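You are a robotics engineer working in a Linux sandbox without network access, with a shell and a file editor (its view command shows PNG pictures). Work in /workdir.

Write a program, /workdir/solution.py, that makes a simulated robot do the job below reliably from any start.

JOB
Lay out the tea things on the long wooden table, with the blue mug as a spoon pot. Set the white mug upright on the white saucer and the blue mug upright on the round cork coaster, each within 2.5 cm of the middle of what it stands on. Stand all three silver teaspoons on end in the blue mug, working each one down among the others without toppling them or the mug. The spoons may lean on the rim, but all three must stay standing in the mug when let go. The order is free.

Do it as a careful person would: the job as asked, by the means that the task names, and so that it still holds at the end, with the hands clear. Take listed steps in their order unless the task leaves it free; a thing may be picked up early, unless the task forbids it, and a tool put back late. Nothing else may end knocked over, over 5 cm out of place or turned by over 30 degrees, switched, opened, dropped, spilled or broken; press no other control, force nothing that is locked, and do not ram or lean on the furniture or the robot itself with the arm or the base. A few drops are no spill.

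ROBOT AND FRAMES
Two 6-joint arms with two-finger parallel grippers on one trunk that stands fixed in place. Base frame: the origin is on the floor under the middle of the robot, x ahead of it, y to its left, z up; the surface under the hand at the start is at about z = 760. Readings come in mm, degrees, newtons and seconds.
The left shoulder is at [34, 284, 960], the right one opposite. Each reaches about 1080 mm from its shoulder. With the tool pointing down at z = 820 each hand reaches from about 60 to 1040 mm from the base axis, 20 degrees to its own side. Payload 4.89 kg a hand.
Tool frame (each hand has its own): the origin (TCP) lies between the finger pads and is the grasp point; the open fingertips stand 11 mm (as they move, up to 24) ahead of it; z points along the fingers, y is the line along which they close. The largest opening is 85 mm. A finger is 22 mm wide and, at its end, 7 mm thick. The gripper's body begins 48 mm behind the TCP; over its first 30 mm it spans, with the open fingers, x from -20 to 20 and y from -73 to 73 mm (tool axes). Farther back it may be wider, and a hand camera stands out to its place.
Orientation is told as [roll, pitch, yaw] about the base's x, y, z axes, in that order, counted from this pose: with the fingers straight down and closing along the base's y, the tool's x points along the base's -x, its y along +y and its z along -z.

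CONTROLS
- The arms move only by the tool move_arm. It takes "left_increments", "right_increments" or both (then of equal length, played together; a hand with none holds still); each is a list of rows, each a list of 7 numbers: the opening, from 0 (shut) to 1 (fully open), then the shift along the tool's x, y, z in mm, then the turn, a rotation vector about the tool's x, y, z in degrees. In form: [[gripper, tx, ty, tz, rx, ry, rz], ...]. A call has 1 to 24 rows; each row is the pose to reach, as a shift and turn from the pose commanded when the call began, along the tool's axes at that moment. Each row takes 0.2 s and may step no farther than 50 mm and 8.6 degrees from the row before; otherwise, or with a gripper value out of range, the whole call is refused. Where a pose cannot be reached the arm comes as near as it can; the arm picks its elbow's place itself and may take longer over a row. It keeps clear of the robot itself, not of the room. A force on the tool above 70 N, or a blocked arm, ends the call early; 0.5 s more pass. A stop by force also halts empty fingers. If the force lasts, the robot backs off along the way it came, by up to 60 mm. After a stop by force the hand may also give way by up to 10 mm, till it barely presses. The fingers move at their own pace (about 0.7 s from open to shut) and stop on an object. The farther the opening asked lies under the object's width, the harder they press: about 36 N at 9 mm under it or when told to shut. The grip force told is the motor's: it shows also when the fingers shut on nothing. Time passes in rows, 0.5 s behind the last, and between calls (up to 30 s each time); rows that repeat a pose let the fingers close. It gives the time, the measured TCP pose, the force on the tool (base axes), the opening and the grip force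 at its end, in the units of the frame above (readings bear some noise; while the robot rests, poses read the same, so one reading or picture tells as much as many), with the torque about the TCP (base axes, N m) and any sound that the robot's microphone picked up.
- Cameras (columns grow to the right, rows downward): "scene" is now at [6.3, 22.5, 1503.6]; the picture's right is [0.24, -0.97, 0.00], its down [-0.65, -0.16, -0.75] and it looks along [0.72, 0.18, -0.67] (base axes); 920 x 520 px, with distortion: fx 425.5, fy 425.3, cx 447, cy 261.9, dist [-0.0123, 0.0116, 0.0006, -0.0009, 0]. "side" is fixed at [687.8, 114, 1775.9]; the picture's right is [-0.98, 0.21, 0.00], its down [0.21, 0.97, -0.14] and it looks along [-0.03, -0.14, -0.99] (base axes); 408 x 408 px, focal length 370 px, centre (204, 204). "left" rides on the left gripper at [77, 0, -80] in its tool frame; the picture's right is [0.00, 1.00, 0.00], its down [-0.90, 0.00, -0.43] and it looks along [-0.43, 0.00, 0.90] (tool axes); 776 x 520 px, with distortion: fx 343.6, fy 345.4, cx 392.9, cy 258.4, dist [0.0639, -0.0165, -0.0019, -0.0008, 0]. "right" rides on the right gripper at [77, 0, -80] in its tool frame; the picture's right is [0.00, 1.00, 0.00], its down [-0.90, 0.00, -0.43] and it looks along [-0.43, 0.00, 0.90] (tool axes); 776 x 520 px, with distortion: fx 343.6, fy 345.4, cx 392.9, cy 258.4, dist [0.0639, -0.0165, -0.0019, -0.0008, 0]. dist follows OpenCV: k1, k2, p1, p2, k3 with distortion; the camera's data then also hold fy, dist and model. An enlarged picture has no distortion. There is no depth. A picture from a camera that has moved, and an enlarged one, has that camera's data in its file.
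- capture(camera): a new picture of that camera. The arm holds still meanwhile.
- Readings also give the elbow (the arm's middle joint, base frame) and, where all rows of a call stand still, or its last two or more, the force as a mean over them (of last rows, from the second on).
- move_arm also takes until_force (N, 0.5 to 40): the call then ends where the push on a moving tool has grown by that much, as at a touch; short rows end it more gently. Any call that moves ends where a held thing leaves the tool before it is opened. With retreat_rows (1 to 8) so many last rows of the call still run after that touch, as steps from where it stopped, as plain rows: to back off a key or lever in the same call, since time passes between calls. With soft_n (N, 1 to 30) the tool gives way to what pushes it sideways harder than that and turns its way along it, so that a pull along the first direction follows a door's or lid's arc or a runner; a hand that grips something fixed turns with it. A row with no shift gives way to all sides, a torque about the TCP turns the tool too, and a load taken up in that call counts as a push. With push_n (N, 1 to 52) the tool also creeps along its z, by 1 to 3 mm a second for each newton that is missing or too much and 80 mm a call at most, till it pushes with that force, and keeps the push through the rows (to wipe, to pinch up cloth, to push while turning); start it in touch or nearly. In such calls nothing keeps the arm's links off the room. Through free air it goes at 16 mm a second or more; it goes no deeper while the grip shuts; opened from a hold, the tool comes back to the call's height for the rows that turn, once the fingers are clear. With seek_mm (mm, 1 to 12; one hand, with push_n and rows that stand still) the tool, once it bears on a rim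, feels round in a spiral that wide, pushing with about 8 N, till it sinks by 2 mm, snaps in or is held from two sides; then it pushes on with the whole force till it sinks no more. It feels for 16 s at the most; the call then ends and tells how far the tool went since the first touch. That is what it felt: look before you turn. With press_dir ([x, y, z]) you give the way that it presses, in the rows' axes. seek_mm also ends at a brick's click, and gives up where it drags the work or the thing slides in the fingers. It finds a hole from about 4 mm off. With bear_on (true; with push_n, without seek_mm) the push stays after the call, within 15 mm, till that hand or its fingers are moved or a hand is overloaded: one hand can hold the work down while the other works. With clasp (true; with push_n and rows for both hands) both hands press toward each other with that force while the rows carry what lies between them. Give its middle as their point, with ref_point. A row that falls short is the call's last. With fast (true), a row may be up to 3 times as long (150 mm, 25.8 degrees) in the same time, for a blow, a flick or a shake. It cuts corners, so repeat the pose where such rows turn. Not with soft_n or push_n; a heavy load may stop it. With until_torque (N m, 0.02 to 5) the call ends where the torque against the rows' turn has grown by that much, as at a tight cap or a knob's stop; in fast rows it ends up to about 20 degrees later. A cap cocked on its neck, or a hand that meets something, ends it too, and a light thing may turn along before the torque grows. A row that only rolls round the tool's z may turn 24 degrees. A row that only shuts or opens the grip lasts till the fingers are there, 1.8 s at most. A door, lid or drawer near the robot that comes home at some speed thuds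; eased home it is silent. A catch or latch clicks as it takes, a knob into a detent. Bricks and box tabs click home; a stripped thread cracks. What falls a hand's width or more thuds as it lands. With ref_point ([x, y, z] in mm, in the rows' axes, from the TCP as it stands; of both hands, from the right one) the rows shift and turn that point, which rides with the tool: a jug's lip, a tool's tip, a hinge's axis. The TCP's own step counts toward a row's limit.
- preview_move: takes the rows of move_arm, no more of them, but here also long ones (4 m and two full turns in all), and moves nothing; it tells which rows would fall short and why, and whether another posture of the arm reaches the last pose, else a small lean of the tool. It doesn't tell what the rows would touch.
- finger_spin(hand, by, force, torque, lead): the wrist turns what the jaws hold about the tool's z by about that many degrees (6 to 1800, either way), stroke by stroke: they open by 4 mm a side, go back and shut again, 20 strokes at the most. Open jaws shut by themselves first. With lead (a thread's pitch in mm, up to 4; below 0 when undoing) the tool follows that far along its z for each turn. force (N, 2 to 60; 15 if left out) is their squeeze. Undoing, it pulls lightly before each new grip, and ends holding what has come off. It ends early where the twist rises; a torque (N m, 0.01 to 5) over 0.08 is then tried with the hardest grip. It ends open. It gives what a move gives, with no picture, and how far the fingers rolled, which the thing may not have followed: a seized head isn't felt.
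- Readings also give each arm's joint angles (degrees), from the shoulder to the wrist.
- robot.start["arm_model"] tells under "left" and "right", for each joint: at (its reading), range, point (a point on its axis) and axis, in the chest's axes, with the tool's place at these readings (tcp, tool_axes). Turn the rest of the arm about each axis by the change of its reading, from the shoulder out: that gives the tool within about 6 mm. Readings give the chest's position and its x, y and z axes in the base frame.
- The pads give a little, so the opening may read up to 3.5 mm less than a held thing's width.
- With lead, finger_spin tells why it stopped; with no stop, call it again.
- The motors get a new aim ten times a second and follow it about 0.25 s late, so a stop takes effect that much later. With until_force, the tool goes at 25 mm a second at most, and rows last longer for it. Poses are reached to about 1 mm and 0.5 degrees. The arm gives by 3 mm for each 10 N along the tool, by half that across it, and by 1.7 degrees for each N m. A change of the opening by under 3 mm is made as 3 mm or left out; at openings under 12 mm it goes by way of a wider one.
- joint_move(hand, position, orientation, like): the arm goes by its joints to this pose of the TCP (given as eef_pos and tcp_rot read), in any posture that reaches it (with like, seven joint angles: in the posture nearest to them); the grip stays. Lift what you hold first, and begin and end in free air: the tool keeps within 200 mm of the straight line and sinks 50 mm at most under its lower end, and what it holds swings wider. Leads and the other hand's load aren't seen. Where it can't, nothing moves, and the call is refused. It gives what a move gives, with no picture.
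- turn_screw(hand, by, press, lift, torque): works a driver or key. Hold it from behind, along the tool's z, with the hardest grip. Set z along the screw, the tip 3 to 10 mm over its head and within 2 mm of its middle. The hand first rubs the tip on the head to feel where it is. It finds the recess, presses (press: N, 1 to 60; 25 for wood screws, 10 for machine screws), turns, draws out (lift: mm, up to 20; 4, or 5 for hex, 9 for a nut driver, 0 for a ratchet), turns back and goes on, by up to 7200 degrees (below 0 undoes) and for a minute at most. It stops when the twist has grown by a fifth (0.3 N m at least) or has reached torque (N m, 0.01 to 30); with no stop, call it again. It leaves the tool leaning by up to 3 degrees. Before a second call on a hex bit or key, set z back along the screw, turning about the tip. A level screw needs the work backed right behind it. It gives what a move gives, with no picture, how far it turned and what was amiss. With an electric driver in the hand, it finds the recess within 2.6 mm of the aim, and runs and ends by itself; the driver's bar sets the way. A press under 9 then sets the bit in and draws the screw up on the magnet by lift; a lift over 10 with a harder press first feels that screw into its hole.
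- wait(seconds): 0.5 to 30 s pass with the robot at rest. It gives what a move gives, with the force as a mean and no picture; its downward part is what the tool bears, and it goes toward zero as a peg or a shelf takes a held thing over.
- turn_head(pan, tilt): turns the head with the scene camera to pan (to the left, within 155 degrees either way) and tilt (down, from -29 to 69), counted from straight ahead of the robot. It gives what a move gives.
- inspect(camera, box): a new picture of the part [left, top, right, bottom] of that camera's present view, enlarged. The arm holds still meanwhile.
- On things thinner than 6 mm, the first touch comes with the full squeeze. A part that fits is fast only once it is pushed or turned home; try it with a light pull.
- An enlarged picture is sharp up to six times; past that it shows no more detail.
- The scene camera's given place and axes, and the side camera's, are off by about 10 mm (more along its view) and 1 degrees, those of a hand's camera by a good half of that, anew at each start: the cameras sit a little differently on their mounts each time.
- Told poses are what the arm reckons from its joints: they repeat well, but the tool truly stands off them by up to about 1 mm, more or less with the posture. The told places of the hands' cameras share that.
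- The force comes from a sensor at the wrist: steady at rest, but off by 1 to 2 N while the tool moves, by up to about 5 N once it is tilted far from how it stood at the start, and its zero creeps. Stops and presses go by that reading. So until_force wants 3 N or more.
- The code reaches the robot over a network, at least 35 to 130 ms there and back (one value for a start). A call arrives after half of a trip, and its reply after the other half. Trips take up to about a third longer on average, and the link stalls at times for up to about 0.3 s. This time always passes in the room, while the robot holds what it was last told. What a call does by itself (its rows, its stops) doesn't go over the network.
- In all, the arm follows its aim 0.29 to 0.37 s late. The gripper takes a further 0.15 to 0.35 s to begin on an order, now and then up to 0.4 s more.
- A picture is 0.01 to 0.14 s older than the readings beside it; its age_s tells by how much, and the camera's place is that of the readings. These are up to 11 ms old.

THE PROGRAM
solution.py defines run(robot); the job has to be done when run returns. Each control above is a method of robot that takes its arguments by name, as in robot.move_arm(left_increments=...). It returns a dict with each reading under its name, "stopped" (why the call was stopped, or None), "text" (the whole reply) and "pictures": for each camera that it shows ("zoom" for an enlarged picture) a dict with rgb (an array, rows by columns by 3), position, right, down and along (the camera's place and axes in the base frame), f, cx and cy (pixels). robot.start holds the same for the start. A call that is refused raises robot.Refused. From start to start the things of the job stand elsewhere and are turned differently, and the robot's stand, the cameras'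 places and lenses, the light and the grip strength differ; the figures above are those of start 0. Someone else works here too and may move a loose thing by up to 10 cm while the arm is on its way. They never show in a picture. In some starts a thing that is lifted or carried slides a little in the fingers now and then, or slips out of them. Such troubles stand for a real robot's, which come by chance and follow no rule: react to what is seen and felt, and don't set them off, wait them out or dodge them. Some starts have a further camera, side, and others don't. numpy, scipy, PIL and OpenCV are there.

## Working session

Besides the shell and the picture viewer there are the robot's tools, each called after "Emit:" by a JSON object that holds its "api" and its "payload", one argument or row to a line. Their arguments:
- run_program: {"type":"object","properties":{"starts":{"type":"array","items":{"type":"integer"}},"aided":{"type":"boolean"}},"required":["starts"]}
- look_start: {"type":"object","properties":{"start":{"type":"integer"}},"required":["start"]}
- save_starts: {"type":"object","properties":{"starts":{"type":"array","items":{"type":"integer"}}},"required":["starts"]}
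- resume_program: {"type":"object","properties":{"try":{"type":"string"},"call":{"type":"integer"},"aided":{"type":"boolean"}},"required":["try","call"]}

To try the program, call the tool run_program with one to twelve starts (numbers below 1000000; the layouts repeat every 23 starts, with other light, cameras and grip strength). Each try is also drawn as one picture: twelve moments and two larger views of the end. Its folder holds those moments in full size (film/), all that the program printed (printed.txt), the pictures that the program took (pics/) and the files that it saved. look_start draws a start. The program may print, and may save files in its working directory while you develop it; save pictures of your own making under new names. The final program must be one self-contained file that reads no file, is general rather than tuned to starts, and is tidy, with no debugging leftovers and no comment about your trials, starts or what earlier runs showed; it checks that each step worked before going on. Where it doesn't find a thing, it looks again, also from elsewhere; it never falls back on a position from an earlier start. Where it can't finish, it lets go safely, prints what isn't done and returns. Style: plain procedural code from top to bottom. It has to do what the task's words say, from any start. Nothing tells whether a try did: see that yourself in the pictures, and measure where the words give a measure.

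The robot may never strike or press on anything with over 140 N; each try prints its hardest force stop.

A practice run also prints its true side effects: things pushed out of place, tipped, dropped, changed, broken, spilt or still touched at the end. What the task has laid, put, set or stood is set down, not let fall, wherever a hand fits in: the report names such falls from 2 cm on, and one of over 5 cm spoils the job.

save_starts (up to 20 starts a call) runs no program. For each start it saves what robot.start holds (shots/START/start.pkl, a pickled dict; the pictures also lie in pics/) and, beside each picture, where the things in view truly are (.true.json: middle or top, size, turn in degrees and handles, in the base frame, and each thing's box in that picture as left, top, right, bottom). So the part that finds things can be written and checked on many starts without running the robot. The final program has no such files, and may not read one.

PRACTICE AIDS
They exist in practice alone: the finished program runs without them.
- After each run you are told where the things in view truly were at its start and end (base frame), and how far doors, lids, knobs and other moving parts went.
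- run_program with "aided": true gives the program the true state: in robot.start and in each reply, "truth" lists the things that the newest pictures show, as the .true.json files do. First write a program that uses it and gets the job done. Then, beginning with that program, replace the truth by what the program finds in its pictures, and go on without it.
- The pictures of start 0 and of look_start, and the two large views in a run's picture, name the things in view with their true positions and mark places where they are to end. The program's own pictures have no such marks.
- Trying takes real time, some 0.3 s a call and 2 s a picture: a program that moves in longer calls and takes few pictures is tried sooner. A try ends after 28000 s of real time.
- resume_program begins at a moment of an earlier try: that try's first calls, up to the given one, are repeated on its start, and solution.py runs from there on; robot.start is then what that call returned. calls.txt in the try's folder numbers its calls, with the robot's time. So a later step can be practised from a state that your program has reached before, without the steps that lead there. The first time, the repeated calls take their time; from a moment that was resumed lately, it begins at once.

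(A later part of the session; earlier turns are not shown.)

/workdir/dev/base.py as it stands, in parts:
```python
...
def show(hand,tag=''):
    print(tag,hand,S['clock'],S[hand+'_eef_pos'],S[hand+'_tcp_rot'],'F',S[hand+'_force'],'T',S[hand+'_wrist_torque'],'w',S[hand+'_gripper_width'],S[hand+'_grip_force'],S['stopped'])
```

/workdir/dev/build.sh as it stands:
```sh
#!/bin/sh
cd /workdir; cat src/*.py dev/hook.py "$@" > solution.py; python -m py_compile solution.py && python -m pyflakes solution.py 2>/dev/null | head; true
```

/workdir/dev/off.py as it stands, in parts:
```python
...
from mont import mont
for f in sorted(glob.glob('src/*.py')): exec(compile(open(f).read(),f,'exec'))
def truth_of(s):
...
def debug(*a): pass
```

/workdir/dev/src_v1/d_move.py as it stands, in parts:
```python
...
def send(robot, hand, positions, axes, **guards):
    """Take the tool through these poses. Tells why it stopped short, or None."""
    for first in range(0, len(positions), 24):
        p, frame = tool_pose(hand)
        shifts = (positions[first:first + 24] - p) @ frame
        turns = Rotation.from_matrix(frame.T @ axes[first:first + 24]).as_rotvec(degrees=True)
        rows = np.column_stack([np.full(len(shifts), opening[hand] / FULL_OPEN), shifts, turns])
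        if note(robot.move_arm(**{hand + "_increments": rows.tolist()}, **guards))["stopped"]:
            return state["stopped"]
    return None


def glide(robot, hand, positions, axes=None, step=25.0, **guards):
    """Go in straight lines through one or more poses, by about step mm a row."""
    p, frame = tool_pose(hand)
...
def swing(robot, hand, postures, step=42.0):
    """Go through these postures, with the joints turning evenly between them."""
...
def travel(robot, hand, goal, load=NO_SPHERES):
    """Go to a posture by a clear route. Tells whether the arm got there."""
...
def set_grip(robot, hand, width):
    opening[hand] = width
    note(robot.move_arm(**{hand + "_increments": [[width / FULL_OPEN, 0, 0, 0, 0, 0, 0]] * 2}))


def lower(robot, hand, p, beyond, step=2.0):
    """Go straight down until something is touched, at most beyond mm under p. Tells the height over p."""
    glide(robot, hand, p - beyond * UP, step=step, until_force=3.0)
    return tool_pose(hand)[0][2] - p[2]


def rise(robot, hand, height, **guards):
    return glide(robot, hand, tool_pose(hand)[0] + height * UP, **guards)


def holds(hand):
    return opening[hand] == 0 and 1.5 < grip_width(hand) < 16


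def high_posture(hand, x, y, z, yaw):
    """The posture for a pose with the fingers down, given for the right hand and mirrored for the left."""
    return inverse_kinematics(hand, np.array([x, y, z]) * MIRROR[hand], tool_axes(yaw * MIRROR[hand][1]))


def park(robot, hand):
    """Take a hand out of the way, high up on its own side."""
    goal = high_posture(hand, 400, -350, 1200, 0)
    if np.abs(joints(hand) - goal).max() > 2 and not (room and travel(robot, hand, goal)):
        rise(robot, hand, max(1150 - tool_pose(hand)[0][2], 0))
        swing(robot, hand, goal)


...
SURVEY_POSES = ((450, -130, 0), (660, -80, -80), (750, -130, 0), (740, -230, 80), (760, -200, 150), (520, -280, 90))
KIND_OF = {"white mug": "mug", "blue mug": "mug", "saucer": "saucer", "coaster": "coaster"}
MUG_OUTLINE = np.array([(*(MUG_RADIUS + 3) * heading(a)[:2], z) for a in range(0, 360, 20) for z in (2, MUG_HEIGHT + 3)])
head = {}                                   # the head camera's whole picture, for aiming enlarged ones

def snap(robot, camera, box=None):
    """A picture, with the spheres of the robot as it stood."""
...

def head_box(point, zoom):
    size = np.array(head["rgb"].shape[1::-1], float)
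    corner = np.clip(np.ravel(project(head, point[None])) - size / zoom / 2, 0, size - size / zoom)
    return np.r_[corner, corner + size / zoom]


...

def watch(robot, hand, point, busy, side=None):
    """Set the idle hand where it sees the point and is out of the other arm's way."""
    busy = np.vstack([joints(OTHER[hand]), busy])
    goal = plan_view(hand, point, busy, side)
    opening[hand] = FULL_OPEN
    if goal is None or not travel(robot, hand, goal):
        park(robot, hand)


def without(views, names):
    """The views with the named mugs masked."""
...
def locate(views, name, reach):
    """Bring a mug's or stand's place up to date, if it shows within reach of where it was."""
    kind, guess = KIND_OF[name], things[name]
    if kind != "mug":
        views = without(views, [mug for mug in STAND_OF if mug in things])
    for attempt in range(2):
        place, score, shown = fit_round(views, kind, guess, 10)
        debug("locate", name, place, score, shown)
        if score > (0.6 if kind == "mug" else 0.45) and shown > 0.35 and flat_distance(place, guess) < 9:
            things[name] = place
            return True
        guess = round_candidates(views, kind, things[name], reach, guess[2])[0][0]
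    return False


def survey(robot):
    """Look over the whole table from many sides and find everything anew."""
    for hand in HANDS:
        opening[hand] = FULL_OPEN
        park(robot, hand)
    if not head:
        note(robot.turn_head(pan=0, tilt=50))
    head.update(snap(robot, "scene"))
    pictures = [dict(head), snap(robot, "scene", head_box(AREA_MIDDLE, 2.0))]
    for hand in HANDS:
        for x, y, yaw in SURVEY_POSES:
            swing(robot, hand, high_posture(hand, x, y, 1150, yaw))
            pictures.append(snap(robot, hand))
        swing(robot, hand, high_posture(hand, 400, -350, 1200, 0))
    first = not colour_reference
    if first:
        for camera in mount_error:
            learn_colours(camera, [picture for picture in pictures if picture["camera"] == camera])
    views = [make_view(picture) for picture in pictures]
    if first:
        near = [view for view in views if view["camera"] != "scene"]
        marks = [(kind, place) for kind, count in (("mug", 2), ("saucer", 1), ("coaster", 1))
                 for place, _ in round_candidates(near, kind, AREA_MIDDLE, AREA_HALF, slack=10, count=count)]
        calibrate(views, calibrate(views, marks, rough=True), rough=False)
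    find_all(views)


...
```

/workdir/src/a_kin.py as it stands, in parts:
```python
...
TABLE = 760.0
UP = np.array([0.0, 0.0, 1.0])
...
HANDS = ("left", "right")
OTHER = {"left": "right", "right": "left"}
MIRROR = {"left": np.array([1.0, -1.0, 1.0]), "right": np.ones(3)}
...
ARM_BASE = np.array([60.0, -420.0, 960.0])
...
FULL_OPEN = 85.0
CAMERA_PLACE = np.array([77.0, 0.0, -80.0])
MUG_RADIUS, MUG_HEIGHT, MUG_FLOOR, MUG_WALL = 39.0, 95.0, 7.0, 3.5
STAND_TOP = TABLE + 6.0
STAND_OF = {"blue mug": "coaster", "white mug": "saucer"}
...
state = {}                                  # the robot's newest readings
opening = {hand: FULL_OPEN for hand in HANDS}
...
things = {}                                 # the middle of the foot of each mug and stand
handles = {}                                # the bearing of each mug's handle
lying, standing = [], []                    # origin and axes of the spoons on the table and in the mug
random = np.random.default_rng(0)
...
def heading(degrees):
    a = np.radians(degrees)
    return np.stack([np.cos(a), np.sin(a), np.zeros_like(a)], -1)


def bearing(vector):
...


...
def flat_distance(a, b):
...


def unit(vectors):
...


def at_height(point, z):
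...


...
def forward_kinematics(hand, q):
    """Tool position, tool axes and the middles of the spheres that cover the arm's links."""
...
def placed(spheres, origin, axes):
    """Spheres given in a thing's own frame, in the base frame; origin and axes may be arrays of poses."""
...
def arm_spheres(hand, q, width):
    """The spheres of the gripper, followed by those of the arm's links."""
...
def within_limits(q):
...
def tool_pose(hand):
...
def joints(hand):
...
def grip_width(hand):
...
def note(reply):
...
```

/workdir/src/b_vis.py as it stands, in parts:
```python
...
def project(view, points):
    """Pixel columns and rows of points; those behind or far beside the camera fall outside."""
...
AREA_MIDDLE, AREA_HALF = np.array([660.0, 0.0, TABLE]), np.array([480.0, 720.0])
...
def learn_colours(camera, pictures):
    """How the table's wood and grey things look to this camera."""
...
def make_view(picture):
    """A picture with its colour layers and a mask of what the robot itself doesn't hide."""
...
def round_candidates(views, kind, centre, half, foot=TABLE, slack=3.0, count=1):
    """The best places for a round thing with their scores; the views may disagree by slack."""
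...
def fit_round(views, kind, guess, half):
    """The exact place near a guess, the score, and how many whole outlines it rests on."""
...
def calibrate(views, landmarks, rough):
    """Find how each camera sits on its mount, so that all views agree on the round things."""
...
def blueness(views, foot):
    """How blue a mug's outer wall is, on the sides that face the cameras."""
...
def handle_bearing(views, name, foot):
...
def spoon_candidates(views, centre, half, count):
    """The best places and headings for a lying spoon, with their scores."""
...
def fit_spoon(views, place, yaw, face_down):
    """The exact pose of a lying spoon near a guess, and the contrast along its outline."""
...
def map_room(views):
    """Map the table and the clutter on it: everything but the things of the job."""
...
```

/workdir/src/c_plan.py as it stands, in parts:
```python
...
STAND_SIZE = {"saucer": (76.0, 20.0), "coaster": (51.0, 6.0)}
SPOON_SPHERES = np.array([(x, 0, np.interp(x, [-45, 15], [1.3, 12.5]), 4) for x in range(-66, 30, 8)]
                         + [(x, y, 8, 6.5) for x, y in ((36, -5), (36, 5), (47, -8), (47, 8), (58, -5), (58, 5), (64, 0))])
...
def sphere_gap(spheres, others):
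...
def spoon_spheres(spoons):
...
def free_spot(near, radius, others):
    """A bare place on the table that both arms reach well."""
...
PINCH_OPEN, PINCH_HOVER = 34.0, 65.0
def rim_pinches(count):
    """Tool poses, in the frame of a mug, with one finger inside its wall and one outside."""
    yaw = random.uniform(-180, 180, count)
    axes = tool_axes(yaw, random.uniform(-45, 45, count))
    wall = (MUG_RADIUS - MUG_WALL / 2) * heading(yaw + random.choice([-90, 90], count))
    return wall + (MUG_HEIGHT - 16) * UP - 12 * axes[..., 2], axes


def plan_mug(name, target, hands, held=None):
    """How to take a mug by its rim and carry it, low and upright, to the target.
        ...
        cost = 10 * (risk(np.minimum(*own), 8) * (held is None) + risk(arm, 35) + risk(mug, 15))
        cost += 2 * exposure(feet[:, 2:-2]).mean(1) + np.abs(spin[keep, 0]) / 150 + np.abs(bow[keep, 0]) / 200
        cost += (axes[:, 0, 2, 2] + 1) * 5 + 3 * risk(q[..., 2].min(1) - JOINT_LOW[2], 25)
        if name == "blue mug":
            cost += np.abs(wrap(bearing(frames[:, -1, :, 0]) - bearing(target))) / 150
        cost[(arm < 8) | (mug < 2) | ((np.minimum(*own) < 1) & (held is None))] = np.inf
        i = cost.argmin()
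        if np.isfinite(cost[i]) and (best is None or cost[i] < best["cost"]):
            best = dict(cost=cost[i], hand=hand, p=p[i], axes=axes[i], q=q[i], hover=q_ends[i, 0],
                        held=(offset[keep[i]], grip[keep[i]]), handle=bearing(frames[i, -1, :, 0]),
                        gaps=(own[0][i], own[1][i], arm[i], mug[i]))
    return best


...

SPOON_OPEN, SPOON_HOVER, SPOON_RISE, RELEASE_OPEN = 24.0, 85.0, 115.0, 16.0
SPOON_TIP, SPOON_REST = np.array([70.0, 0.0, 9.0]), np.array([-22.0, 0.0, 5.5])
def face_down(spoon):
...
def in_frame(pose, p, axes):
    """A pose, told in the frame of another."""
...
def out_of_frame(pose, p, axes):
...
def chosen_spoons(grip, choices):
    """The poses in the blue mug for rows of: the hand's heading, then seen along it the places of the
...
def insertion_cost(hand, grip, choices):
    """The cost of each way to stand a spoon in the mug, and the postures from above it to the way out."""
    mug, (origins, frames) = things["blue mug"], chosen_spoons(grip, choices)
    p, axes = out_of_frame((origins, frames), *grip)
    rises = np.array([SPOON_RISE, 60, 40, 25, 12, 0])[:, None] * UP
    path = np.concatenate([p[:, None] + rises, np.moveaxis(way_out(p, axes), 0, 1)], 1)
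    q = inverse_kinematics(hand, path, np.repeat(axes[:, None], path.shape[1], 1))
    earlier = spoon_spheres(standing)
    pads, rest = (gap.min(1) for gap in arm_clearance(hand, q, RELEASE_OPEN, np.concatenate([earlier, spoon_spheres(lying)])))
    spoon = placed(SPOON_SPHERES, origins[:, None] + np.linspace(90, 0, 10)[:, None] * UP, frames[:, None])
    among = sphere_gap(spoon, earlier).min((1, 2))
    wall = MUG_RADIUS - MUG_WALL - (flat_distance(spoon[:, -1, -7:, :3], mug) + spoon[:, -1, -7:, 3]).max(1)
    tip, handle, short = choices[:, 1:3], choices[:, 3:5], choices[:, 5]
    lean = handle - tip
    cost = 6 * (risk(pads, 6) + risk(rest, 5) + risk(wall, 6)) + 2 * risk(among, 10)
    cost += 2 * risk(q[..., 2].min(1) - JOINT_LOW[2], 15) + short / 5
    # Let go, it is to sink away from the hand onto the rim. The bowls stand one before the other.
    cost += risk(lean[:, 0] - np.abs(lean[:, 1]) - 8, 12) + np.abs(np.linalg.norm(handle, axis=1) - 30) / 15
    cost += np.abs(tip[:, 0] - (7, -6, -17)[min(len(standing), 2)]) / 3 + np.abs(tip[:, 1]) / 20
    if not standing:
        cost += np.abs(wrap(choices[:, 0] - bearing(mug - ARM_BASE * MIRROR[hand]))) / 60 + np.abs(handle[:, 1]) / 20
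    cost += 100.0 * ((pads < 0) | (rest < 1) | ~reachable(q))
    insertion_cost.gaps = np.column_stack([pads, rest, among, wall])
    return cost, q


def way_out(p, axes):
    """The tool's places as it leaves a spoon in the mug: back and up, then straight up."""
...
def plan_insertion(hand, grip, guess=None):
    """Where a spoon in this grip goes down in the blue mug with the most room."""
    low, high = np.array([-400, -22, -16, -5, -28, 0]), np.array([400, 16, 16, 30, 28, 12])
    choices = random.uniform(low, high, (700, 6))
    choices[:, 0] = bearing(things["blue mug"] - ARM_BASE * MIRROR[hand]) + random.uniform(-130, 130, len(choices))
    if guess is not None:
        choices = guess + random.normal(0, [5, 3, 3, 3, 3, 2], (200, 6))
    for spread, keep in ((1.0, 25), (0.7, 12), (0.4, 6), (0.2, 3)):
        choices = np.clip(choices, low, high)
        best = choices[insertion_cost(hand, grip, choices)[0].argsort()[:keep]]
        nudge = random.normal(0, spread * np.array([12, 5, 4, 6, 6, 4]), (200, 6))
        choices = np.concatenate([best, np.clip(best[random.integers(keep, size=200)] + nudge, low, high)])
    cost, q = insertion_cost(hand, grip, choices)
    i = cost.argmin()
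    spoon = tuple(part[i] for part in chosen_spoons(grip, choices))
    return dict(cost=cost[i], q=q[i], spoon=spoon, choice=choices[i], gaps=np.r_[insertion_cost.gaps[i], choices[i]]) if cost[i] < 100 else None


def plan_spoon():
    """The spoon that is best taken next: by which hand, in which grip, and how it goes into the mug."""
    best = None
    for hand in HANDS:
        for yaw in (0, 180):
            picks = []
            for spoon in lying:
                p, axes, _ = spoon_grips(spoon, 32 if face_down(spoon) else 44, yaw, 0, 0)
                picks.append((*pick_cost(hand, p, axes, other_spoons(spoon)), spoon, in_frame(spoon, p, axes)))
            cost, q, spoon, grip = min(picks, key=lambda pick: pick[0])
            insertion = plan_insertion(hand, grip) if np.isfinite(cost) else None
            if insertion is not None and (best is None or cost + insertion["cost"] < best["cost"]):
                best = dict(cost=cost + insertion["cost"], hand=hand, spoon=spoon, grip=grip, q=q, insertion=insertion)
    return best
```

```bash
cd /workdir && python - <<'E'
def sub(path, old, new, count=1):
    s=open(path).read(); assert s.count(old)>=1, (path, old); open(path,'w').write(s.replace(old,new,count))
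C='src/c_plan.py'
sub(C,'''    return wall + (MUG_HEIGHT - 16) * UP - 12 * axes[..., 2], axes''','''    depth = np.interp(-axes[:, 2, 2], [0.8, 0.96], [9, 16])
    return wall + (MUG_HEIGHT - depth[:, None]) * UP - 12 * axes[..., 2], axes''')
sub(C,"best = dict(cost=cost[i], hand=hand, p=p[i], axes=axes[i], q=q[i], hover=q_ends[i, 0],","best = dict(cost=cost[i], hand=hand, target=target, p=p[i], axes=axes[i], q=q[i], hover=q_ends[i, 0],")
sub(C,'32 if face_down(spoon) else 44','32 if face_down(spoon) else 43')
sub(C,'np.array([400, 16, 16, 30, 28, 12])','np.array([400, 16, 16, 30, 28, 11])')
sub(C,'+ short / 5','+ short / 4')
sub(C,'24.0, 85.0, 115.0, 16.0','24.0, 85.0, 102.0, 16.0')
D='src/d_move.py'
sub(D,'''        if note(robot.move_arm(**{hand + "_increments": rows.tolist()}, **guards))["stopped"]:
            return state["stopped"]
''','''        try:
            if note(robot.move_arm(**{hand + "_increments": rows.tolist()}, **guards))["stopped"]:
                return state["stopped"]
        except robot.Refused as refusal:
            debug("REFUSED", refusal)
            return str(refusal)
''')
s=open(D).read()
a=s.index('def head_box'); b=s.index('def watch')
s=s[:a]+'''def enlarged(robot, picture, point, span):
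    """A picture from the same camera that takes in about span mm round the point."""
    size = np.array(picture["rgb"].shape[1::-1], float)
    zoom = np.clip(size[1] * np.linalg.norm(point - picture["position"]) / picture["f"] / span, 1.0, 6.0)
    corner = np.clip(np.ravel(project(picture, point[None])) - size / zoom / 2, 0, size - size / zoom)
    return snap(robot, picture["camera"], np.r_[corner, corner + size / zoom])


def hand_view(robot, hand, point, close):
    picture = snap(robot, hand)
    return make_view(enlarged(robot, picture, point, CLOSE_SPAN) if close else picture)


def look(robot, point, close=False):
    """Views of a point from the head and from each hand that has it in sight."""
    views = [make_view(enlarged(robot, head, point, CLOSE_SPAN if close else 2 * CLOSE_SPAN))]
    for hand in HANDS:
        p, axes = tool_pose(hand)
        x, y, z = (point - p) @ axes - CAMERA_PLACE
        if 0 < z < 600 and -1.3 < x / z < 0.3 and abs(y / z) < 1.0:
            views.append(hand_view(robot, hand, point, close and z > 180))
    return views


'''+s[b:]
s=s.replace('head = {}                                   # the head','CLOSE_SPAN = 220.0\nhead = {}                                   # the head')
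s=s.replace('score > (0.6 if kind == "mug" else 0.45)','score > (0.5 if kind == "mug" else 0.42)')
a=s.index('def survey')
s=s[:a]+'''def look_into_mug(robot, expected):
    """Find the spoons that stand in the blue mug, from more sides if they aren't as many as expected."""
    point = things["blue mug"] + 110 * UP
    views = []
    for attempt in range(2):
        for hand in HANDS:
            round_by = MIRROR[hand][1] * (random.uniform(95, 125) if attempt % 2 else random.uniform(20, 60))
            watch(robot, hand, point, joints(OTHER[hand]), unit(heading(bearing(-point) + round_by) + 0.8 * UP))
            views.append(hand_view(robot, hand, point, True))
        views.append(make_view(enlarged(robot, head, point, CLOSE_SPAN)))
    debug("looked into mug", expected)


def survey(robot, number):
    """Look over the whole table from many sides, each time from other places, and find everything anew."""
    dx, dy, spin, pan = SURVEY_SHIFTS[number % len(SURVEY_SHIFTS)]
    for hand in HANDS:
        opening[hand] = FULL_OPEN
        park(robot, hand)
    note(robot.turn_head(pan=pan, tilt=50))
    head.update(snap(robot, "scene"))
    pictures = [dict(head), enlarged(robot, head, AREA_MIDDLE, 600)]
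    for hand in HANDS:
        for x, y, yaw in SURVEY_POSES:
            swing(robot, hand, high_posture(hand, x + dx, y + dy, 1150, yaw + spin))
            pictures.append(snap(robot, hand))
        swing(robot, hand, high_posture(hand, 400, -350, 1200, 0))
    if number == 0:
        for camera in mount_error:
            learn_colours(camera, [picture for picture in pictures if picture["camera"] == camera])
    views = [make_view(picture) for picture in pictures]
    if number == 0:
        near = [view for view in views if view["camera"] != "scene"]
        marks = [(kind, place) for kind, count in (("mug", 2), ("saucer", 1), ("coaster", 1))
                 for place, _ in round_candidates(near, kind, AREA_MIDDLE, AREA_HALF, slack=10, count=count)]
        calibrate(views, calibrate(views, marks, rough=True), rough=False)
    find_all(views)


def find_all(views):
    things.clear()
    mugs = [fit_round(views, "mug", guess, 8) for guess, _ in round_candidates(views, "mug", AREA_MIDDLE, AREA_HALF, TABLE + 3, 5, 2)]
    debug("mugs", mugs, [blueness(views, place) for place, _, _ in mugs])
    for place, score, _ in mugs:
        if score > 0.5:
            things.setdefault("blue mug" if blueness(views, place) > 0.4 else "white mug", place)
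    bare = without(views, list(things))
    for name in STAND_SIZE:
        guess = round_candidates(bare, name, AREA_MIDDLE, AREA_HALF)[0][0]
        place, score, _ = fit_round(bare, name, guess, 6)
        debug("survey", name, place, score)
        if score > 0.4:
            things[name] = place
    for name in set(STAND_OF) & set(things):
        raised = any(flat_distance(things[name], things[stand]) < 40 for stand in set(STAND_SIZE) & set(things))
        things[name] = fit_round(views, "mug", at_height(things[name], STAND_TOP if raised else TABLE), 5)[0]
        handles[name] = handle_bearing(views, name, things[name])
    lying.clear()
    for place, yaw, score in spoon_candidates(bare, AREA_MIDDLE, AREA_HALF - [40, 140], 4):
        spoon, contrast = max((fit_spoon(bare, place, yaw, over) for over in (False, True)), key=lambda fit: fit[1])
        debug("spoon", spoon[0], yaw, score, contrast)
        if score > 0.4 and contrast > 0.3:
            lying.append(spoon)
    map_room(views)
    debug("things", things, handles)


'''
s=s.replace('KIND_OF = {','SURVEY_SHIFTS = ((0, 0, 0, 0), (-50, -90, -20, 4), (30, -40, -45, -4))\nKIND_OF = {')
open(D,'w').write(s)
open('src/e_job.py','w').write('''# ---------------------------------------------------------------- the mugs

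def on_stand(name):
    stand = STAND_OF[name]
    return name in things and stand in things and flat_distance(things[name], things[stand]) < 15


def take_mug(robot, name, plan):
    """Pinch a mug's rim. Tells whether the hand has it."""
    hand, planned = plan["hand"], things[name]
    park(robot, hand)
    watch(robot, OTHER[hand], plan["target"], np.vstack([plan["hover"], plan["q"][::2]]))
    opening[hand] = PINCH_OPEN
    if not travel(robot, hand, plan["hover"]):
        return False
    if not locate(look(robot, planned + MUG_HEIGHT * UP), name, 20) or flat_distance(things[name], planned) > 12:
        return False
    pinch = plan["p"][0] + things[name] - planned
    glide(robot, hand, pinch + (PINCH_HOVER - 15) * UP, plan["axes"][0])
    if lower(robot, hand, pinch, 0, step=4) > 4:
        return False
    set_grip(robot, hand, 0)
    debug("pinched", grip_width(hand))
    plan["p"][1] += things[name] - planned
    return holds(hand)


def carry_mug(robot, name, plan):
    """Carry the held mug to just over its target. Tells whether it is still in the hand."""
    stopped = glide(robot, plan["hand"], plan["p"][1:-1], plan["axes"][1:-1], step=18)
    things[name], handles[name] = plan["target"] + plan["p"][-2] - plan["p"][-1], plan["handle"]
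    return holds(plan["hand"]) and not stopped


def place_mug(robot, name):
    """Set a mug on its stand, or on the way to it where no one grip reaches both. Tells whether that worked."""
    stand = STAND_OF[name]
    aside = free_spot((things[name] + things[stand]) / 2, 85, spoon_spheres(lying))
    plan = plan_mug(name, at_height(things[stand], STAND_TOP), HANDS) or plan_mug(name, aside, HANDS)
    debug("plan", name, plan and (plan["hand"], plan["cost"], plan["gaps"], plan["handle"], plan["target"]))
    if plan is None or not take_mug(robot, name, plan) or not carry_mug(robot, name, plan):
        return False
    hand, target = plan["hand"], plan["target"]
    # The stand may have been moved meanwhile. Where it hasn't, the mug may well hide it.
    while target is not aside and locate(look(robot, target), stand, 130):
        target = at_height(things[stand], STAND_TOP)
        if flat_distance(target, plan["target"]) < 8:
            break
        plan = plan_mug(name, target, [hand], plan["held"]) or plan_mug(name, aside, [hand], plan["held"])
        if plan is None or not carry_mug(robot, name, plan):
            return False
        target = plan["target"]
    rest = plan["p"][-1] + target - plan["target"]
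    glide(robot, hand, rest + 16 * UP, plan["axes"][-1], step=4, until_force=3.0)
    height = lower(robot, hand, rest, 10)
    debug("set down", height, grip_width(hand))
    set_grip(robot, hand, PINCH_OPEN - 4)
    rise(robot, hand, PINCH_HOVER, step=12)
    things[name] = target
    views = look(robot, target + MUG_HEIGHT / 2 * UP)
    return not standing and locate(views, name, 20) and (target is aside or on_stand(name))


# ---------------------------------------------------------------- the spoons

def take_spoon(robot, plan):
    """Pick up a lying spoon. Tells the tool's place where it took it, or None if the hand doesn't have it."""
    hand, planned = plan["hand"], plan["spoon"]
    opening[hand] = 50.0
    if not travel(robot, hand, plan["q"][0]):
        return None
    spoon, contrast = fit_spoon(look(robot, planned[0]), planned[0], bearing(planned[1][:, 0]), face_down(planned))
    debug("hover", spoon[0] - planned[0], bearing(spoon[1][:, 0]) - bearing(planned[1][:, 0]), contrast)
    if contrast < 0.3:
        return None
    p, axes = out_of_frame(spoon, *plan["grip"])
    opening[hand] = SPOON_OPEN
    glide(robot, hand, [p + 60 * UP, p + 55 * UP, p + 26 * UP], axes, step=10)
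    height = lower(robot, hand, p, 8)
    if abs(height) > 3.5:
        debug("touch", height)
        return None
    rise(robot, hand, 1.0)
    set_grip(robot, hand, 0)
    debug("gripped", height, grip_width(hand))
    # A handle that has rolled onto its edge reads too thin.
    if not holds(hand) or grip_width(hand) < 4.8:
        return None
    lying[:] = [other for other in lying if other is not planned]
    rise(robot, hand, 35, step=10)
    return p if holds(hand) else None


def held_spheres(grip):
    """The spheres of a held spoon in the tool's frame."""
    return placed(SPOON_SPHERES, *in_frame(grip, np.zeros(3), np.eye(3)))


def lay_spoon(robot, hand, grip, q):
    """Lay the held spoon on the table; q ends with the postures just over the place and at it."""
    if not holds(hand) or not travel(robot, hand, q[-2], held_spheres(grip)) or not holds(hand):
        return False
    lower(robot, hand, forward_kinematics(hand, q[-1])[0], 5)
    set_grip(robot, hand, SPOON_OPEN)
    rise(robot, hand, SPOON_HOVER, step=12)
    return True


def shift_spoon(robot):
    """Lay a spoon that can't be taken for the mug at a handier place. Tells whether that worked."""
    plan = min(filter(None, map(plan_shift, lying)), key=lambda plan: plan["cost"], default=None)
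    debug("plan shift", plan and (plan["hand"], plan["cost"], plan["gaps"], plan["target"]))
    if plan is None:
        return False
    hand = plan["hand"]
    park(robot, OTHER[hand])
    if take_spoon(robot, plan) is None or not lay_spoon(robot, hand, plan["grip"], plan["q_laid"]):
        return False
    spoon, contrast = fit_spoon(look(robot, plan["target"]), plan["target"], plan["yaw"], face_down(plan["spoon"]))
    debug("laid", spoon[0] - plan["target"], contrast)
    lying.append(spoon)
    return contrast > 0.35


def work_down(robot, hand, grip, choice):
    """Lower the held spoon into the mug, trying its tip beside whatever it meets. Tells whether it is down."""
    for ahead, aside in ((0, 0), (-6, 0), (-2, 6), (-2, -6), (5, 0)):
        nudged = choice + [0, ahead, aside, 0, 0, 0]
        if np.hypot(*nudged[1:3]) > 25 and (ahead or aside):
            continue
        p, axes = (part[0] for part in out_of_frame(chosen_spoons(grip, nudged[None]), *grip))
        glide(robot, hand, at_height(p, tool_pose(hand)[0][2]), axes, step=4, until_force=3.0)
        height = lower(robot, hand, p, 0, step=3)
        debug("down", height, choice[5], grip_width(hand), state[hand + "_force"])
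        if height < 4 or not holds(hand):
            return True
        rise(robot, hand, 5)
    return False


def stand_spoon(robot):
    """Stand one more spoon in the blue mug. Tells whether that worked."""
    plan = plan_spoon()
    if plan is None:
        return shift_spoon(robot)
    hand, grip, insertion, mug = plan["hand"], plan["grip"], plan["insertion"], things["blue mug"]
    debug("plan spoon", hand, grip[1][0, 0], plan["cost"], insertion["gaps"])
    edge_on = insertion["spoon"][1][:, 1]
    edge_on = edge_on * np.sign(edge_on @ (ARM_BASE * MIRROR[OTHER[hand]] - mug))
    park(robot, hand)
    watch(robot, OTHER[hand], mug + 140 * UP, np.vstack([plan["q"][::2], insertion["q"][[5, 6, 0]]]), unit(edge_on + UP))
    if take_spoon(robot, plan) is None:
        return False
    ready = travel(robot, hand, insertion["q"][0], held_spheres(grip)) and holds(hand)
    if ready:
        views = look(robot, mug + 140 * UP, close=True)
        debug("held", grip[0], grip_width(hand))
        ready = locate(views, "blue mug", 12) and flat_distance(things["blue mug"], mug) < 10
    if ready and not work_down(robot, hand, grip, insertion["choice"]):
        glide(robot, hand, forward_kinematics(hand, insertion["q"][0])[0], step=10)
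        ready = False
    if not ready:
        lay_spoon(robot, hand, plan["grip"], plan["q"])
        return False
    set_grip(robot, hand, RELEASE_OPEN)
    glide(robot, hand, way_out(*tool_pose(hand)), step=8)
    origin, frame = insertion["spoon"]
    standing.append((origin + things["blue mug"] - mug - insertion["choice"][5] * UP, frame))
    look_into_mug(robot, len(standing))
    return True


# ---------------------------------------------------------------- the job

def let_go(robot):
    """Put down gently whatever a hand still holds, and take the hand up."""
    for hand in HANDS:
        p = tool_pose(hand)[0]
        if holds(hand) and p[2] > TABLE + 30:
            lower(robot, hand, at_height(p, TABLE), 0, step=3)
        if opening[hand] == 0:
            set_grip(robot, hand, SPOON_OPEN)
        if p[2] < TABLE + 170:
            rise(robot, hand, 70, step=12)


def left_to_do():
    """What isn't done, as far as the pictures show."""
    left = [f"the {name} was not found" for name in KIND_OF if name not in things]
    left += [f"the {name} does not stand on the {stand}" for name, stand in STAND_OF.items() if not on_stand(name)]
    if lying or len(standing) < 3:
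        left.append(f"{len(standing)} of 3 spoons are seen standing in the blue mug, {len(lying)} lying on the table")
    return left


def next_step(failures):
    """The mug that is to be placed next, or "spoon", or None. What has failed again and again is left."""
    steps = [name for name in ("white mug", "blue mug") if name in things and STAND_OF[name] in things and not on_stand(name)]
    steps += ["spoon"] if lying and "blue mug" in things else []
    return next((step for step in steps if failures.count(step) < (9 if step == "spoon" else 5)), None)


def run(robot):
    note(robot.start)
    failures, idle_looks = [], 0
    for number in range(24):
        survey(robot, number)
        step = next_step(failures)
        idle_looks = 0 if step else idle_looks + 1
        if not left_to_do() or idle_looks == 3:
            break
        for _ in range(10):
            if step is None:
                break
            if not (stand_spoon(robot) if step == "spoon" else place_mug(robot, step)):
                debug("SETBACK", step, state["stopped"])
                failures.append(step)
                break
            step = next_step(failures)
        let_go(robot)
    for hand in HANDS:
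        park(robot, hand)
    print("Not done: " + "; ".join(left_to_do()) if left_to_do() else "The tea things are laid out.")
''')
E
sh dev/build.sh
python dev/t7.py 14 22 12 | cut -c1-200
python - <<'E'
exec(open('/workdir/dev/off.py').read().replace("glob.glob('src","glob.glob('/workdir/src").replace("'dev'","'/workdir/dev'"))
for dx,dy,sp,_ in SURVEY_SHIFTS:
    for x,y,yaw in SURVEY_POSES:
        q=high_posture('right',x+dx,y+dy,1150,yaw+sp); print(q,within_limits(q),round(sphere_gap(arm_spheres('right',q,85),arm_spheres('left',high_posture('left',400,-350,1200,0),85)).min()),end=' ')
    print()
E
```

```text
14 coaster 837 230 3
   white r c1.5 gaps 12 10 53 20 tilt 0 lift 42 h -116;   blue  l c8.5 gaps 10 2 50 20 tilt 28 lift 28 h 45;
   r1 c6.0 4 9 994 15 8 3 -1 28 0 10;
   NO SPOON [('980 233', 119), ('738 222', 91)] shift left 1.5 81 22 -1 8 -1 580 70 760
   l1 c6.2 8 5 2 12 42 -9 10 15 7 10;
   NO SPOON [('738 222', 91)] shift left 2.2 83 -27 -3 7 5 600 90 760
   l0 c6.3 8 6 2 5 36 -17 -16 14 -9 11; t 13
22 coaster 950 38 3
   white r c1.6 gaps 12 10 52 20 tilt 2 lift 42 h -125;   blue  r c7.5 gaps 10 4 33 20 tilt 22 lift 28 h -159;
   l1 c4.1 5 6 994 13 -41 7 -0 30 -0 11;   l1 c5.1 7 6 4 9 2 -6 13 19 6 10;   l1 c5.7 8 7 2 14 14 -18 2 16 3 9; t 8
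12 coaster 895 123 3
   white l c1.9 gaps 12 10 52 23 tilt 3 lift 45 h -79;   blue  l c6.3 gaps 10 4 45 18 tilt 22 lift 28 h 94;
   l0 c5.0 5 9 994 13 24 6 -3 29 -2 11;   l1 c5.8 5 6 2 11 -3 -8 -11 20 -6 8;   l1 c5.7 6 7 1 14 -27 -18 -2 16 -2 9; t 8
[20.6 -3.3 92.2 88.9 90.  20.6] True 332 [18.3 26.2 56.3 82.6 90.  98.3] True 338 [12.5 36.9 39.4 76.4 90.  12.5] True 422 [  4.7  29.   52.2  81.2  90.  -75.3] True 433 [   6.9   34.    44.3   78.3   90.  -143.1] True 431 [  0.7  -4.1  92.9  88.8  90.  -89.3] True 376 
[ 10.6 -16.4 102.9  86.4  90.   30.6] True 391 [ 11.6  13.3  74.1  87.3  90.  111.6] True 387 [ 5.8 23.2 60.8 84.  90.  25.8] True 424 [ -3.1  18.2  67.7  85.9  90.  -63.1] True 439 [  -0.4   22.    62.5   84.5   90.  -130.4] True 438 [-12.  -13.7 100.9  87.2  90.  -82. ] True 353 
[14.9 -3.  91.8 88.9 90.  59.9] True 361 [ 14.4  27.6  54.3  81.9  90.  139.4] True 401 [ 9.  40.  34.3 74.3 90.  54. ] True 429 [  1.3  32.5  46.7  79.2  90.  -33.7] True 438 [   3.6   37.7   38.2   75.9   90.  -101.4] True 436 [ -4.   -1.4  90.3  89.   90.  -49. ] True 383 
```

```bash
cd /workdir && sed -i 's/^SURVEY_SHIFTS = .*/SURVEY_SHIFTS = ((0, 0, 0, 0), (-50, 40, -20, 4), (25, -20, -45, -4))/' src/d_move.py && sh dev/build.sh
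```

```text
(no output)
```

Emit:
{"api": "run_program", "payload": {
  "starts": [3,14,4],
  "aided": true
}}

```text
start 3: the program ran to its end; ended at 396 s after 207 calls; force stops 0; side effects: none; picture: runs/011_start3/film.png
truly, at the start (base frame, mm): mug middle [512.0, -23.0, 807.0], turned -120.0 degrees; saucer top [700.0, -165.0, 766.0], turned -90.0 degrees; mug middle [871.0, -137.0, 807.0], turned 110.0 degrees; coaster top [864.0, 48.0, 766.0], turned 9.0 degrees; teaspoon middle [890.0, 272.0, 767.0], turned -90.0 degrees; mug top [877.0, -154.0, 767.0], turned 110.0 degrees; teaspoon middle [656.0, 167.0, 767.0], turned 15.0 degrees; teaspoon middle [782.0, 294.0, 767.0], turned -177.0 degrees; kettle lid middle [810.0, -346.0, 975.0], turned to -0.0 degrees (shut 0.0, open 82.0); lid middle [540.0, -290.0, 970.0], turned -80.0 degrees; kettle middle [810.0, -374.0, 874.0], turned -90.0 degrees; kettle switch middle [713.0, -398.0, 798.0], turned to 0.0 degrees (shut 0.0, open 14.0); water bottle middle [540.0, -290.0, 866.0], turned -80.0 degrees; saucer middle [700.0, -165.0, 770.0], turned -90.0 degrees; kettle base middle [810.0, -342.0, 771.0], turned -90.0 degrees; grey remote power key middle [589.0, 318.0, 783.0], slid to -0.0 (shut 0.0, open 1.0)
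truly, at the end (base frame, mm): mug middle [696.0, -181.0, 814.0], turned -110.0 degrees; saucer top [700.0, -165.0, 766.0], turned -90.0 degrees; mug middle [856.0, 67.0, 813.0], turned 110.0 degrees; coaster top [864.0, 48.0, 766.0], turned 9.0 degrees; teaspoon middle [888.0, 60.0, 840.0], turned -177.0 degrees; mug top [862.0, 50.0, 773.0], turned 110.0 degrees; teaspoon middle [882.0, 29.0, 840.0], turned 124.0 degrees; teaspoon middle [876.0, 38.0, 835.0], turned 168.0 degrees; air conditioner switch rocker middle [350.0, -565.0, 1103.0], turned to 7.0 degrees (shut -7.0, open 7.0); lid middle [540.0, -290.0, 970.0], turned -80.0 degrees; water bottle middle [540.0, -290.0, 866.0], turned -80.0 degrees; kettle base plug middle [580.0, -568.0, 930.0], turned 180.0 degrees; room thermometer middle [306.0, 400.0, 802.0], turned -90.0 degrees; grey remote timer key middle [550.0, 316.0, 783.0], slid to -0.0 (shut 0.0, open 1.0); grey remote turbo key middle [551.0, 299.0, 783.0], slid to -0.0 (shut 0.0, open 1.0); grey remote light key middle [552.0, 281.0, 783.0], slid to -0.0 (shut 0.0, open 1.0)
truly, parts that move: kettle lid turns from 0 (shut) to 82 (open) degrees: -0 at the start, -0 to -0 on the way, -0 at the end; kettle switch turns from 0 (shut) to 14 (open) degrees: 0 at the start, 0 to 0 on the way, 0 at the end; grey remote power key slides from 0 (shut) to 1 (open) mm: -0 at the start, -0 to -0 on the way, -0 at the end; grey remote timer key slides from 0 (shut) to 1 (open) mm: -0 at the start, -0 to -0 on the way, -0 at the end; grey remote turbo key slides from 0 (shut) to 1 (open) mm: -0 at the start, -0 to -0 on the way, -0 at the end; grey remote light key slides from 0 (shut) to 1 (open) mm: -0 at the start, -0 to -0 on the way, -0 at the end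; air conditioner switch rocker turns from -7 (shut) to 7 (open) degrees: 7 at the start, 7 to 7 on the way, 7 at the end; grey remote minus key slides from 0 (shut) to 1 (open) mm: -0 at the start, -0 to -0 on the way, -0 at the end
The tea things are laid out.

start 14: the program ran to its end; ended at 566 s after 285 calls; force stops 0; side effects: none; picture: runs/011_start14/film.png
truly, at the start (base frame, mm): mug middle [657.0, 2.0, 807.0], turned -120.0 degrees; saucer top [750.0, -165.0, 766.0], turned -90.0 degrees; mug middle [920.0, -110.0, 807.0], turned 110.0 degrees; coaster top [837.0, 230.0, 766.0], turned 40.0 degrees; teaspoon middle [980.0, 233.0, 767.0], turned 119.0 degrees; mug top [926.0, -127.0, 767.0], turned 110.0 degrees; teaspoon middle [630.0, 110.0, 767.0], turned -4.0 degrees; teaspoon middle [738.0, 222.0, 767.0], turned 91.0 degrees; lid middle [590.0, -290.0, 970.0], turned -80.0 degrees; grey remote power key middle [639.0, 318.0, 783.0], slid to -0.0 (shut 0.0, open 1.0); grey remote mode key middle [640.0, 301.0, 783.0], slid to -0.0 (shut 0.0, open 1.0); grey remote plus key middle [640.0, 283.0, 783.0], slid to -0.0 (shut 0.0, open 1.0); grey remote fan key middle [619.0, 317.0, 783.0], slid to -0.0 (shut 0.0, open 1.0); grey remote swing key middle [620.0, 300.0, 783.0], slid to -0.0 (shut 0.0, open 1.0); grey remote minus key middle [620.0, 282.0, 783.0], slid to -0.0 (shut 0.0, open 1.0); grey remote control middle [620.0, 300.0, 771.0], turned -87.0 degrees
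truly, at the end (base frame, mm): mug middle [743.0, -179.0, 814.0], turned -117.0 degrees; saucer top [750.0, -165.0, 766.0], turned -90.0 degrees; mug middle [828.0, 221.0, 813.0], turned -151.0 degrees; coaster top [837.0, 230.0, 766.0], turned 40.0 degrees; teaspoon middle [863.0, 236.0, 839.0], turned -153.0 degrees; mug top [843.0, 229.0, 773.0], turned -151.0 degrees; teaspoon middle [869.0, 242.0, 840.0], turned -173.0 degrees; teaspoon middle [845.0, 252.0, 836.0], turned -134.0 degrees; air conditioner switch rocker middle [400.0, -565.0, 1103.0], turned to 7.0 degrees (shut -7.0, open 7.0); lid middle [590.0, -290.0, 970.0], turned -80.0 degrees; water bottle middle [590.0, -290.0, 866.0], turned -80.0 degrees; room thermometer middle [356.0, 400.0, 802.0], turned -90.0 degrees; kettle base plug middle [630.0, -568.0, 930.0], turned 180.0 degrees
truly, parts that move: grey remote power key slides from 0 (shut) to 1 (open) mm: -0 at the start, -0 to -0 on the way, -0 at the end; grey remote mode key slides from 0 (shut) to 1 (open) mm: -0 at the start, -0 to -0 on the way, -0 at the end; grey remote plus key slides from 0 (shut) to 1 (open) mm: -0 at the start, -0 to -0 on the way, -0 at the end; grey remote fan key slides from 0 (shut) to 1 (open) mm: -0 at the start, -0 to -0 on the way, -0 at the end; grey remote swing key slides from 0 (shut) to 1 (open) mm: -0 at the start, -0 to -0 on the way, -0 at the end; grey remote minus key slides from 0 (shut) to 1 (open) mm: -0 at the start, -0 to -0 on the way, -0 at the end; kettle lid turns from 0 (shut) to 82 (open) degrees: -0 at the start, -0 to -0 on the way, -0 at the end; kettle switch turns from 0 (shut) to 14 (open) degrees: 0 at the start, 0 to 0 on the way, 0 at the end
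The tea things are laid out.

start 4: the program ran to its end; ended at 386 s after 209 calls; force stops 0; side effects: none; picture: runs/011_start4/film.png
truly, at the start (base frame, mm): mug middle [453.0, 69.0, 807.0], turned -120.0 degrees; saucer top [700.0, -165.0, 766.0], turned -90.0 degrees; mug middle [878.0, -143.0, 807.0], turned 110.0 degrees; coaster top [872.0, 105.0, 766.0], turned -13.0 degrees; teaspoon middle [870.0, 263.0, 767.0], turned -124.0 degrees; mug top [884.0, -160.0, 767.0], turned 110.0 degrees; teaspoon middle [717.0, 210.0, 767.0], turned -79.0 degrees; teaspoon middle [780.0, 272.0, 767.0], turned -90.0 degrees; kettle lid middle [810.0, -346.0, 975.0], turned to -0.0 degrees (shut 0.0, open 82.0); lid middle [540.0, -290.0, 970.0], turned -80.0 degrees; kettle middle [810.0, -374.0, 874.0], turned -90.0 degrees; water bottle middle [540.0, -290.0, 866.0], turned -80.0 degrees; kettle switch middle [713.0, -398.0, 798.0], turned to 0.0 degrees (shut 0.0, open 14.0); saucer middle [700.0, -165.0, 770.0], turned -90.0 degrees; kettle base middle [810.0, -342.0, 771.0], turned -90.0 degrees; tumbler middle [540.0, -160.0, 806.0], turned -90.0 degrees
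truly, at the end (base frame, mm): mug middle [696.0, -178.0, 814.0], turned -107.0 degrees; saucer top [700.0, -165.0, 766.0], turned -90.0 degrees; mug middle [855.0, 102.0, 813.0], turned -176.0 degrees; coaster top [872.0, 105.0, 766.0], turned -13.0 degrees; teaspoon middle [883.0, 122.0, 836.0], turned -150.0 degrees; mug top [873.0, 103.0, 773.0], turned -176.0 degrees; teaspoon middle [892.0, 119.0, 838.0], turned -171.0 degrees; teaspoon middle [891.0, 81.0, 841.0], turned 115.0 degrees; air conditioner switch rocker middle [350.0, -565.0, 1103.0], turned to 7.0 degrees (shut -7.0, open 7.0); lid middle [540.0, -290.0, 970.0], turned -80.0 degrees; water bottle middle [540.0, -290.0, 866.0], turned -80.0 degrees; kettle base plug middle [580.0, -568.0, 930.0], turned 180.0 degrees; room thermometer middle [306.0, 400.0, 802.0], turned -90.0 degrees; grey remote timer key middle [550.0, 316.0, 783.0], slid to -0.0 (shut 0.0, open 1.0); grey remote turbo key middle [551.0, 299.0, 783.0], slid to -0.0 (shut 0.0, open 1.0); grey remote light key middle [552.0, 281.0, 783.0], slid to -0.0 (shut 0.0, open 1.0)
truly, parts that move: kettle lid turns from 0 (shut) to 82 (open) degrees: -0 at the start, -0 to -0 on the way, -0 at the end; kettle switch turns from 0 (shut) to 14 (open) degrees: 0 at the start, 0 to 0 on the way, 0 at the end; grey remote timer key slides from 0 (shut) to 1 (open) mm: -0 at the start, -0 to -0 on the way, -0 at the end; grey remote turbo key slides from 0 (shut) to 1 (open) mm: -0 at the start, -0 to -0 on the way, -0 at the end; grey remote light key slides from 0 (shut) to 1 (open) mm: -0 at the start, -0 to -0 on the way, -0 at the end; grey remote fan key slides from 0 (shut) to 1 (open) mm: -0 at the start, -0 to -0 on the way, -0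 at the end; air conditioner switch rocker turns from -7 (shut) to 7 (open) degrees: 7 at the start, 7 to 7 on the way, 7 at the end; grey remote minus key slides from 0 (shut) to 1 (open) mm: -0 at the start, -0 to -0 on the way, -0 at the end
The tea things are laid out.
```

```bash
cd /workdir; for s in 3 14 4; do echo == $s; grep -v "locate\|\] spoon \|survey\|mugs\|things\|looked" runs/011_start$s/debug.txt | cut -c1-170; done
```

```text
== 3
[33 53.5 p14] plan white mug (right 1.78 (12.14 9.64 46.09 20.00) -109.84 [ 699.8 -164.8  766. ])
[41 97.8 p17] pinched 5.50
[47 107.6 p20] set down 0.81 5.50
[52 111.2 p23] plan blue mug (right 3.27 (11.85 9.50 34.61 20.00) 105.92 [864.2  48.2 766. ])
[61 131.3 p26] pinched 6.50
[67 140.4 p29] set down 1.05 6.50
[72 144.1 p32] plan spoon left -1.00 4.63 [  4.6   4.6 993.5  12.1 -46.4   6.7   3.1  30.    1.6  10.9]
[77 162.1 p34] hover [-0.2 -0.4  0. ] -0.30 0.85
[81 171.3 p34] gripped -0.70 8.00
[87 182.4 p37] held [-27.  -0.  24.] 8.00
[90 192.7 p37] down 0.23 10.95 8.00 (0.60 -0.70 0.20)
[106 213.4 p47] plan spoon left -1.00 5.36 [ 5.8  7.2  1.5 13.7 12.8 -6.3  8.  20.7  5.   9.5]
[112 227.9 p50] hover [ 0.3 -0.3  0. ] 0.30 0.81
[116 237.1 p50] gripped -0.70 8.00
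[122 246.8 p53] held [-27.  -0.  24.] 8.00
[125 257.1 p53] down -0.43 9.48 8.00 (-0.20 -1.20 1.30)
[141 277.9 p63] plan spoon left 1.00 6.65 [  5.3   5.5   0.8   5.6 -31.5 -16.8 -15.2  16.2  -9.3   9.3]
[147 291.9 p66] hover [ 0.  -0.3  0. ] 0.00 0.85
[151 301.5 p66] gripped -0.90 8.50
[157 308.7 p70] held [-27.  -0.  24.] 8.50
[160 318.9 p70] down 0.26 9.26 8.50 (0.00 -0.80 0.60)
[207 396.2 p94] end 535.72
== 14
[33 50.4 p14] plan white mug (right 1.53 (12.33 9.68 52.65 20.00) -116.35 [ 749.7 -165.6  766. ])
[41 97.2 p17] pinched 6.50
[47 106.3 p20] set down 2.40 6.50
[52 110.0 p23] plan blue mug (right 8.53 (9.64 2.47 45.18 20.00) -147.38 [836.8 228.9 766. ])
[60 128.8 p25] pinched 7.90
[67 141.3 p28] set down 3.71 7.20
[72 144.9 p31] plan spoon right 1.00 5.65 [  4.8   6.  993.5   9.   14.6   5.4   8.9  29.    6.7  11. ]
[79 164.3 p34] hover [0.  0.5 0. ] 0.30 0.89
[83 173.1 p34] gripped 0.50 8.30
[90 184.5 p38] held [-27.   0.  24.] 8.30
[93 194.2 p38] down -0.08 11.00 8.30 (0.90 3.20 -0.90)
[109 212.9 p48] plan shift (left 1.26 (83.67 14.96 -0.75 9.70 -9.33) [580.  70. 760.])
[113 223.7 p50] hover [0.3 0.5 0. ] -0.50 0.68
[117 232.3 p50] gripped -0.36 6.10
[125 248.5 p53] laid [-0.2 -0.4  0. ] 0.91
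[125 248.5 p53] plan spoon right 1.00 5.44 [ 7.3  4.8  3.9 19.5 26.  -9.3 -0.9 16.4 -1.9  8.5]
[130 259.1 p56] hover [0.4 0.4 0. ] 0.00 0.88
[134 268.0 p56] gripped 0.20 8.30
[141 277.5 p60] held [-27.  -0.  24.] 8.30
[144 287.1 p60] down -0.40 8.47 7.90 (1.20 3.40 -0.80)
[160 306.7 p70] plan shift (left 2.04 (83.43 -0.89 7.81 9.74 5.63) [600.  90. 760.])
[165 318.5 p72] hover [ 0.  -0.8  0. ] -0.30 0.88
[169 327.1 p72] gripped -0.43 5.80
[177 340.3 p75] laid [1.5 0.2 0. ] 0.85
[177 340.3 p75] plan spoon right -1.00 7.97 [  6.    4.3   1.    3.5   0.1 -17.2 -14.4   5.9 -16.7  10.7]
[182 352.8 p78] hover [-0.5  1.2  0. ] -0.30 0.84
[186 361.6 p78] gripped 0.30 0.00
[186 361.6 p78] SETBACK spoon None
[219 417.4 p92] plan spoon left -1.00 7.70 [  5.2   4.2   0.8   6.   45.3 -18.2   8.9   3.4  18.   11. ]
[223 456.8 p94] hover [ 0.3 -1.5  0. ] 0.00 0.68
[227 465.4 p94] gripped -0.10 8.30
[234 481.4 p97] held [-27.   0.  24.] 8.30
[237 490.9 p97] down 0.39 11.00 8.30 (-2.10 -4.20 0.80)
[285 566.0 p121] end 761.83
== 4
[33 48.8 p14] plan white mug (left 1.59 (12.12 9.64 52.38 20.00) -106.53 [ 700.9 -164.7  766. ])
[41 97.7 p16] pinched 6.50
[48 108.8 p19] set down 3.21 6.10
[53 112.1 p22] plan blue mug (right 5.64 (10.67 5.62 29.08 20.00) -177.62 [873.6 106.4 766. ])
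[62 134.7 p25] pinched 7.20
[69 145.2 p28] set down 1.33 7.20
[74 148.5 p31] plan spoon left -1.00 4.69 [  4.7   8.5 993.5  11.4 -57.3   6.6   4.7  30.    3.   11. ]
[80 163.0 p34] hover [ 0.  -1.2  0. ] 0.00 0.85
[84 171.6 p34] gripped -0.10 8.30
[91 186.2 p37] held [-27.   0.  24.] 8.30
[94 195.7 p37] down 0.49 11.00 8.30 (1.40 3.70 -3.30)
[110 213.0 p47] plan spoon left -1.00 4.85 [ 6.6  6.   5.2 10.  35.7 -6.3 12.1 17.9  7.9  9.6]
[116 228.5 p50] hover [ 0.2 -0.8  0. ] 0.00 0.85
[120 237.6 p50] gripped 0.10 8.30
[125 245.1 p53] held [-27.  -0.  24.] 7.90
[128 254.6 p53] down 0.26 9.58 7.90 (2.70 1.60 -1.40)
[144 272.6 p63] plan spoon left -1.00 6.91 [  8.5   4.2   2.    6.5  38.3 -18.   10.3   2.9  11.8  11. ]
[150 286.9 p66] hover [-0.4 -1.2  0. ] -0.30 0.88
[154 295.6 p66] gripped 0.00 8.30
[159 302.7 p69] held [-27.   0.  24.] 8.30
[162 312.1 p69] down 1.14 11.00 8.30 (2.50 1.90 -0.80)
[209 385.9 p93] end 522.49
```

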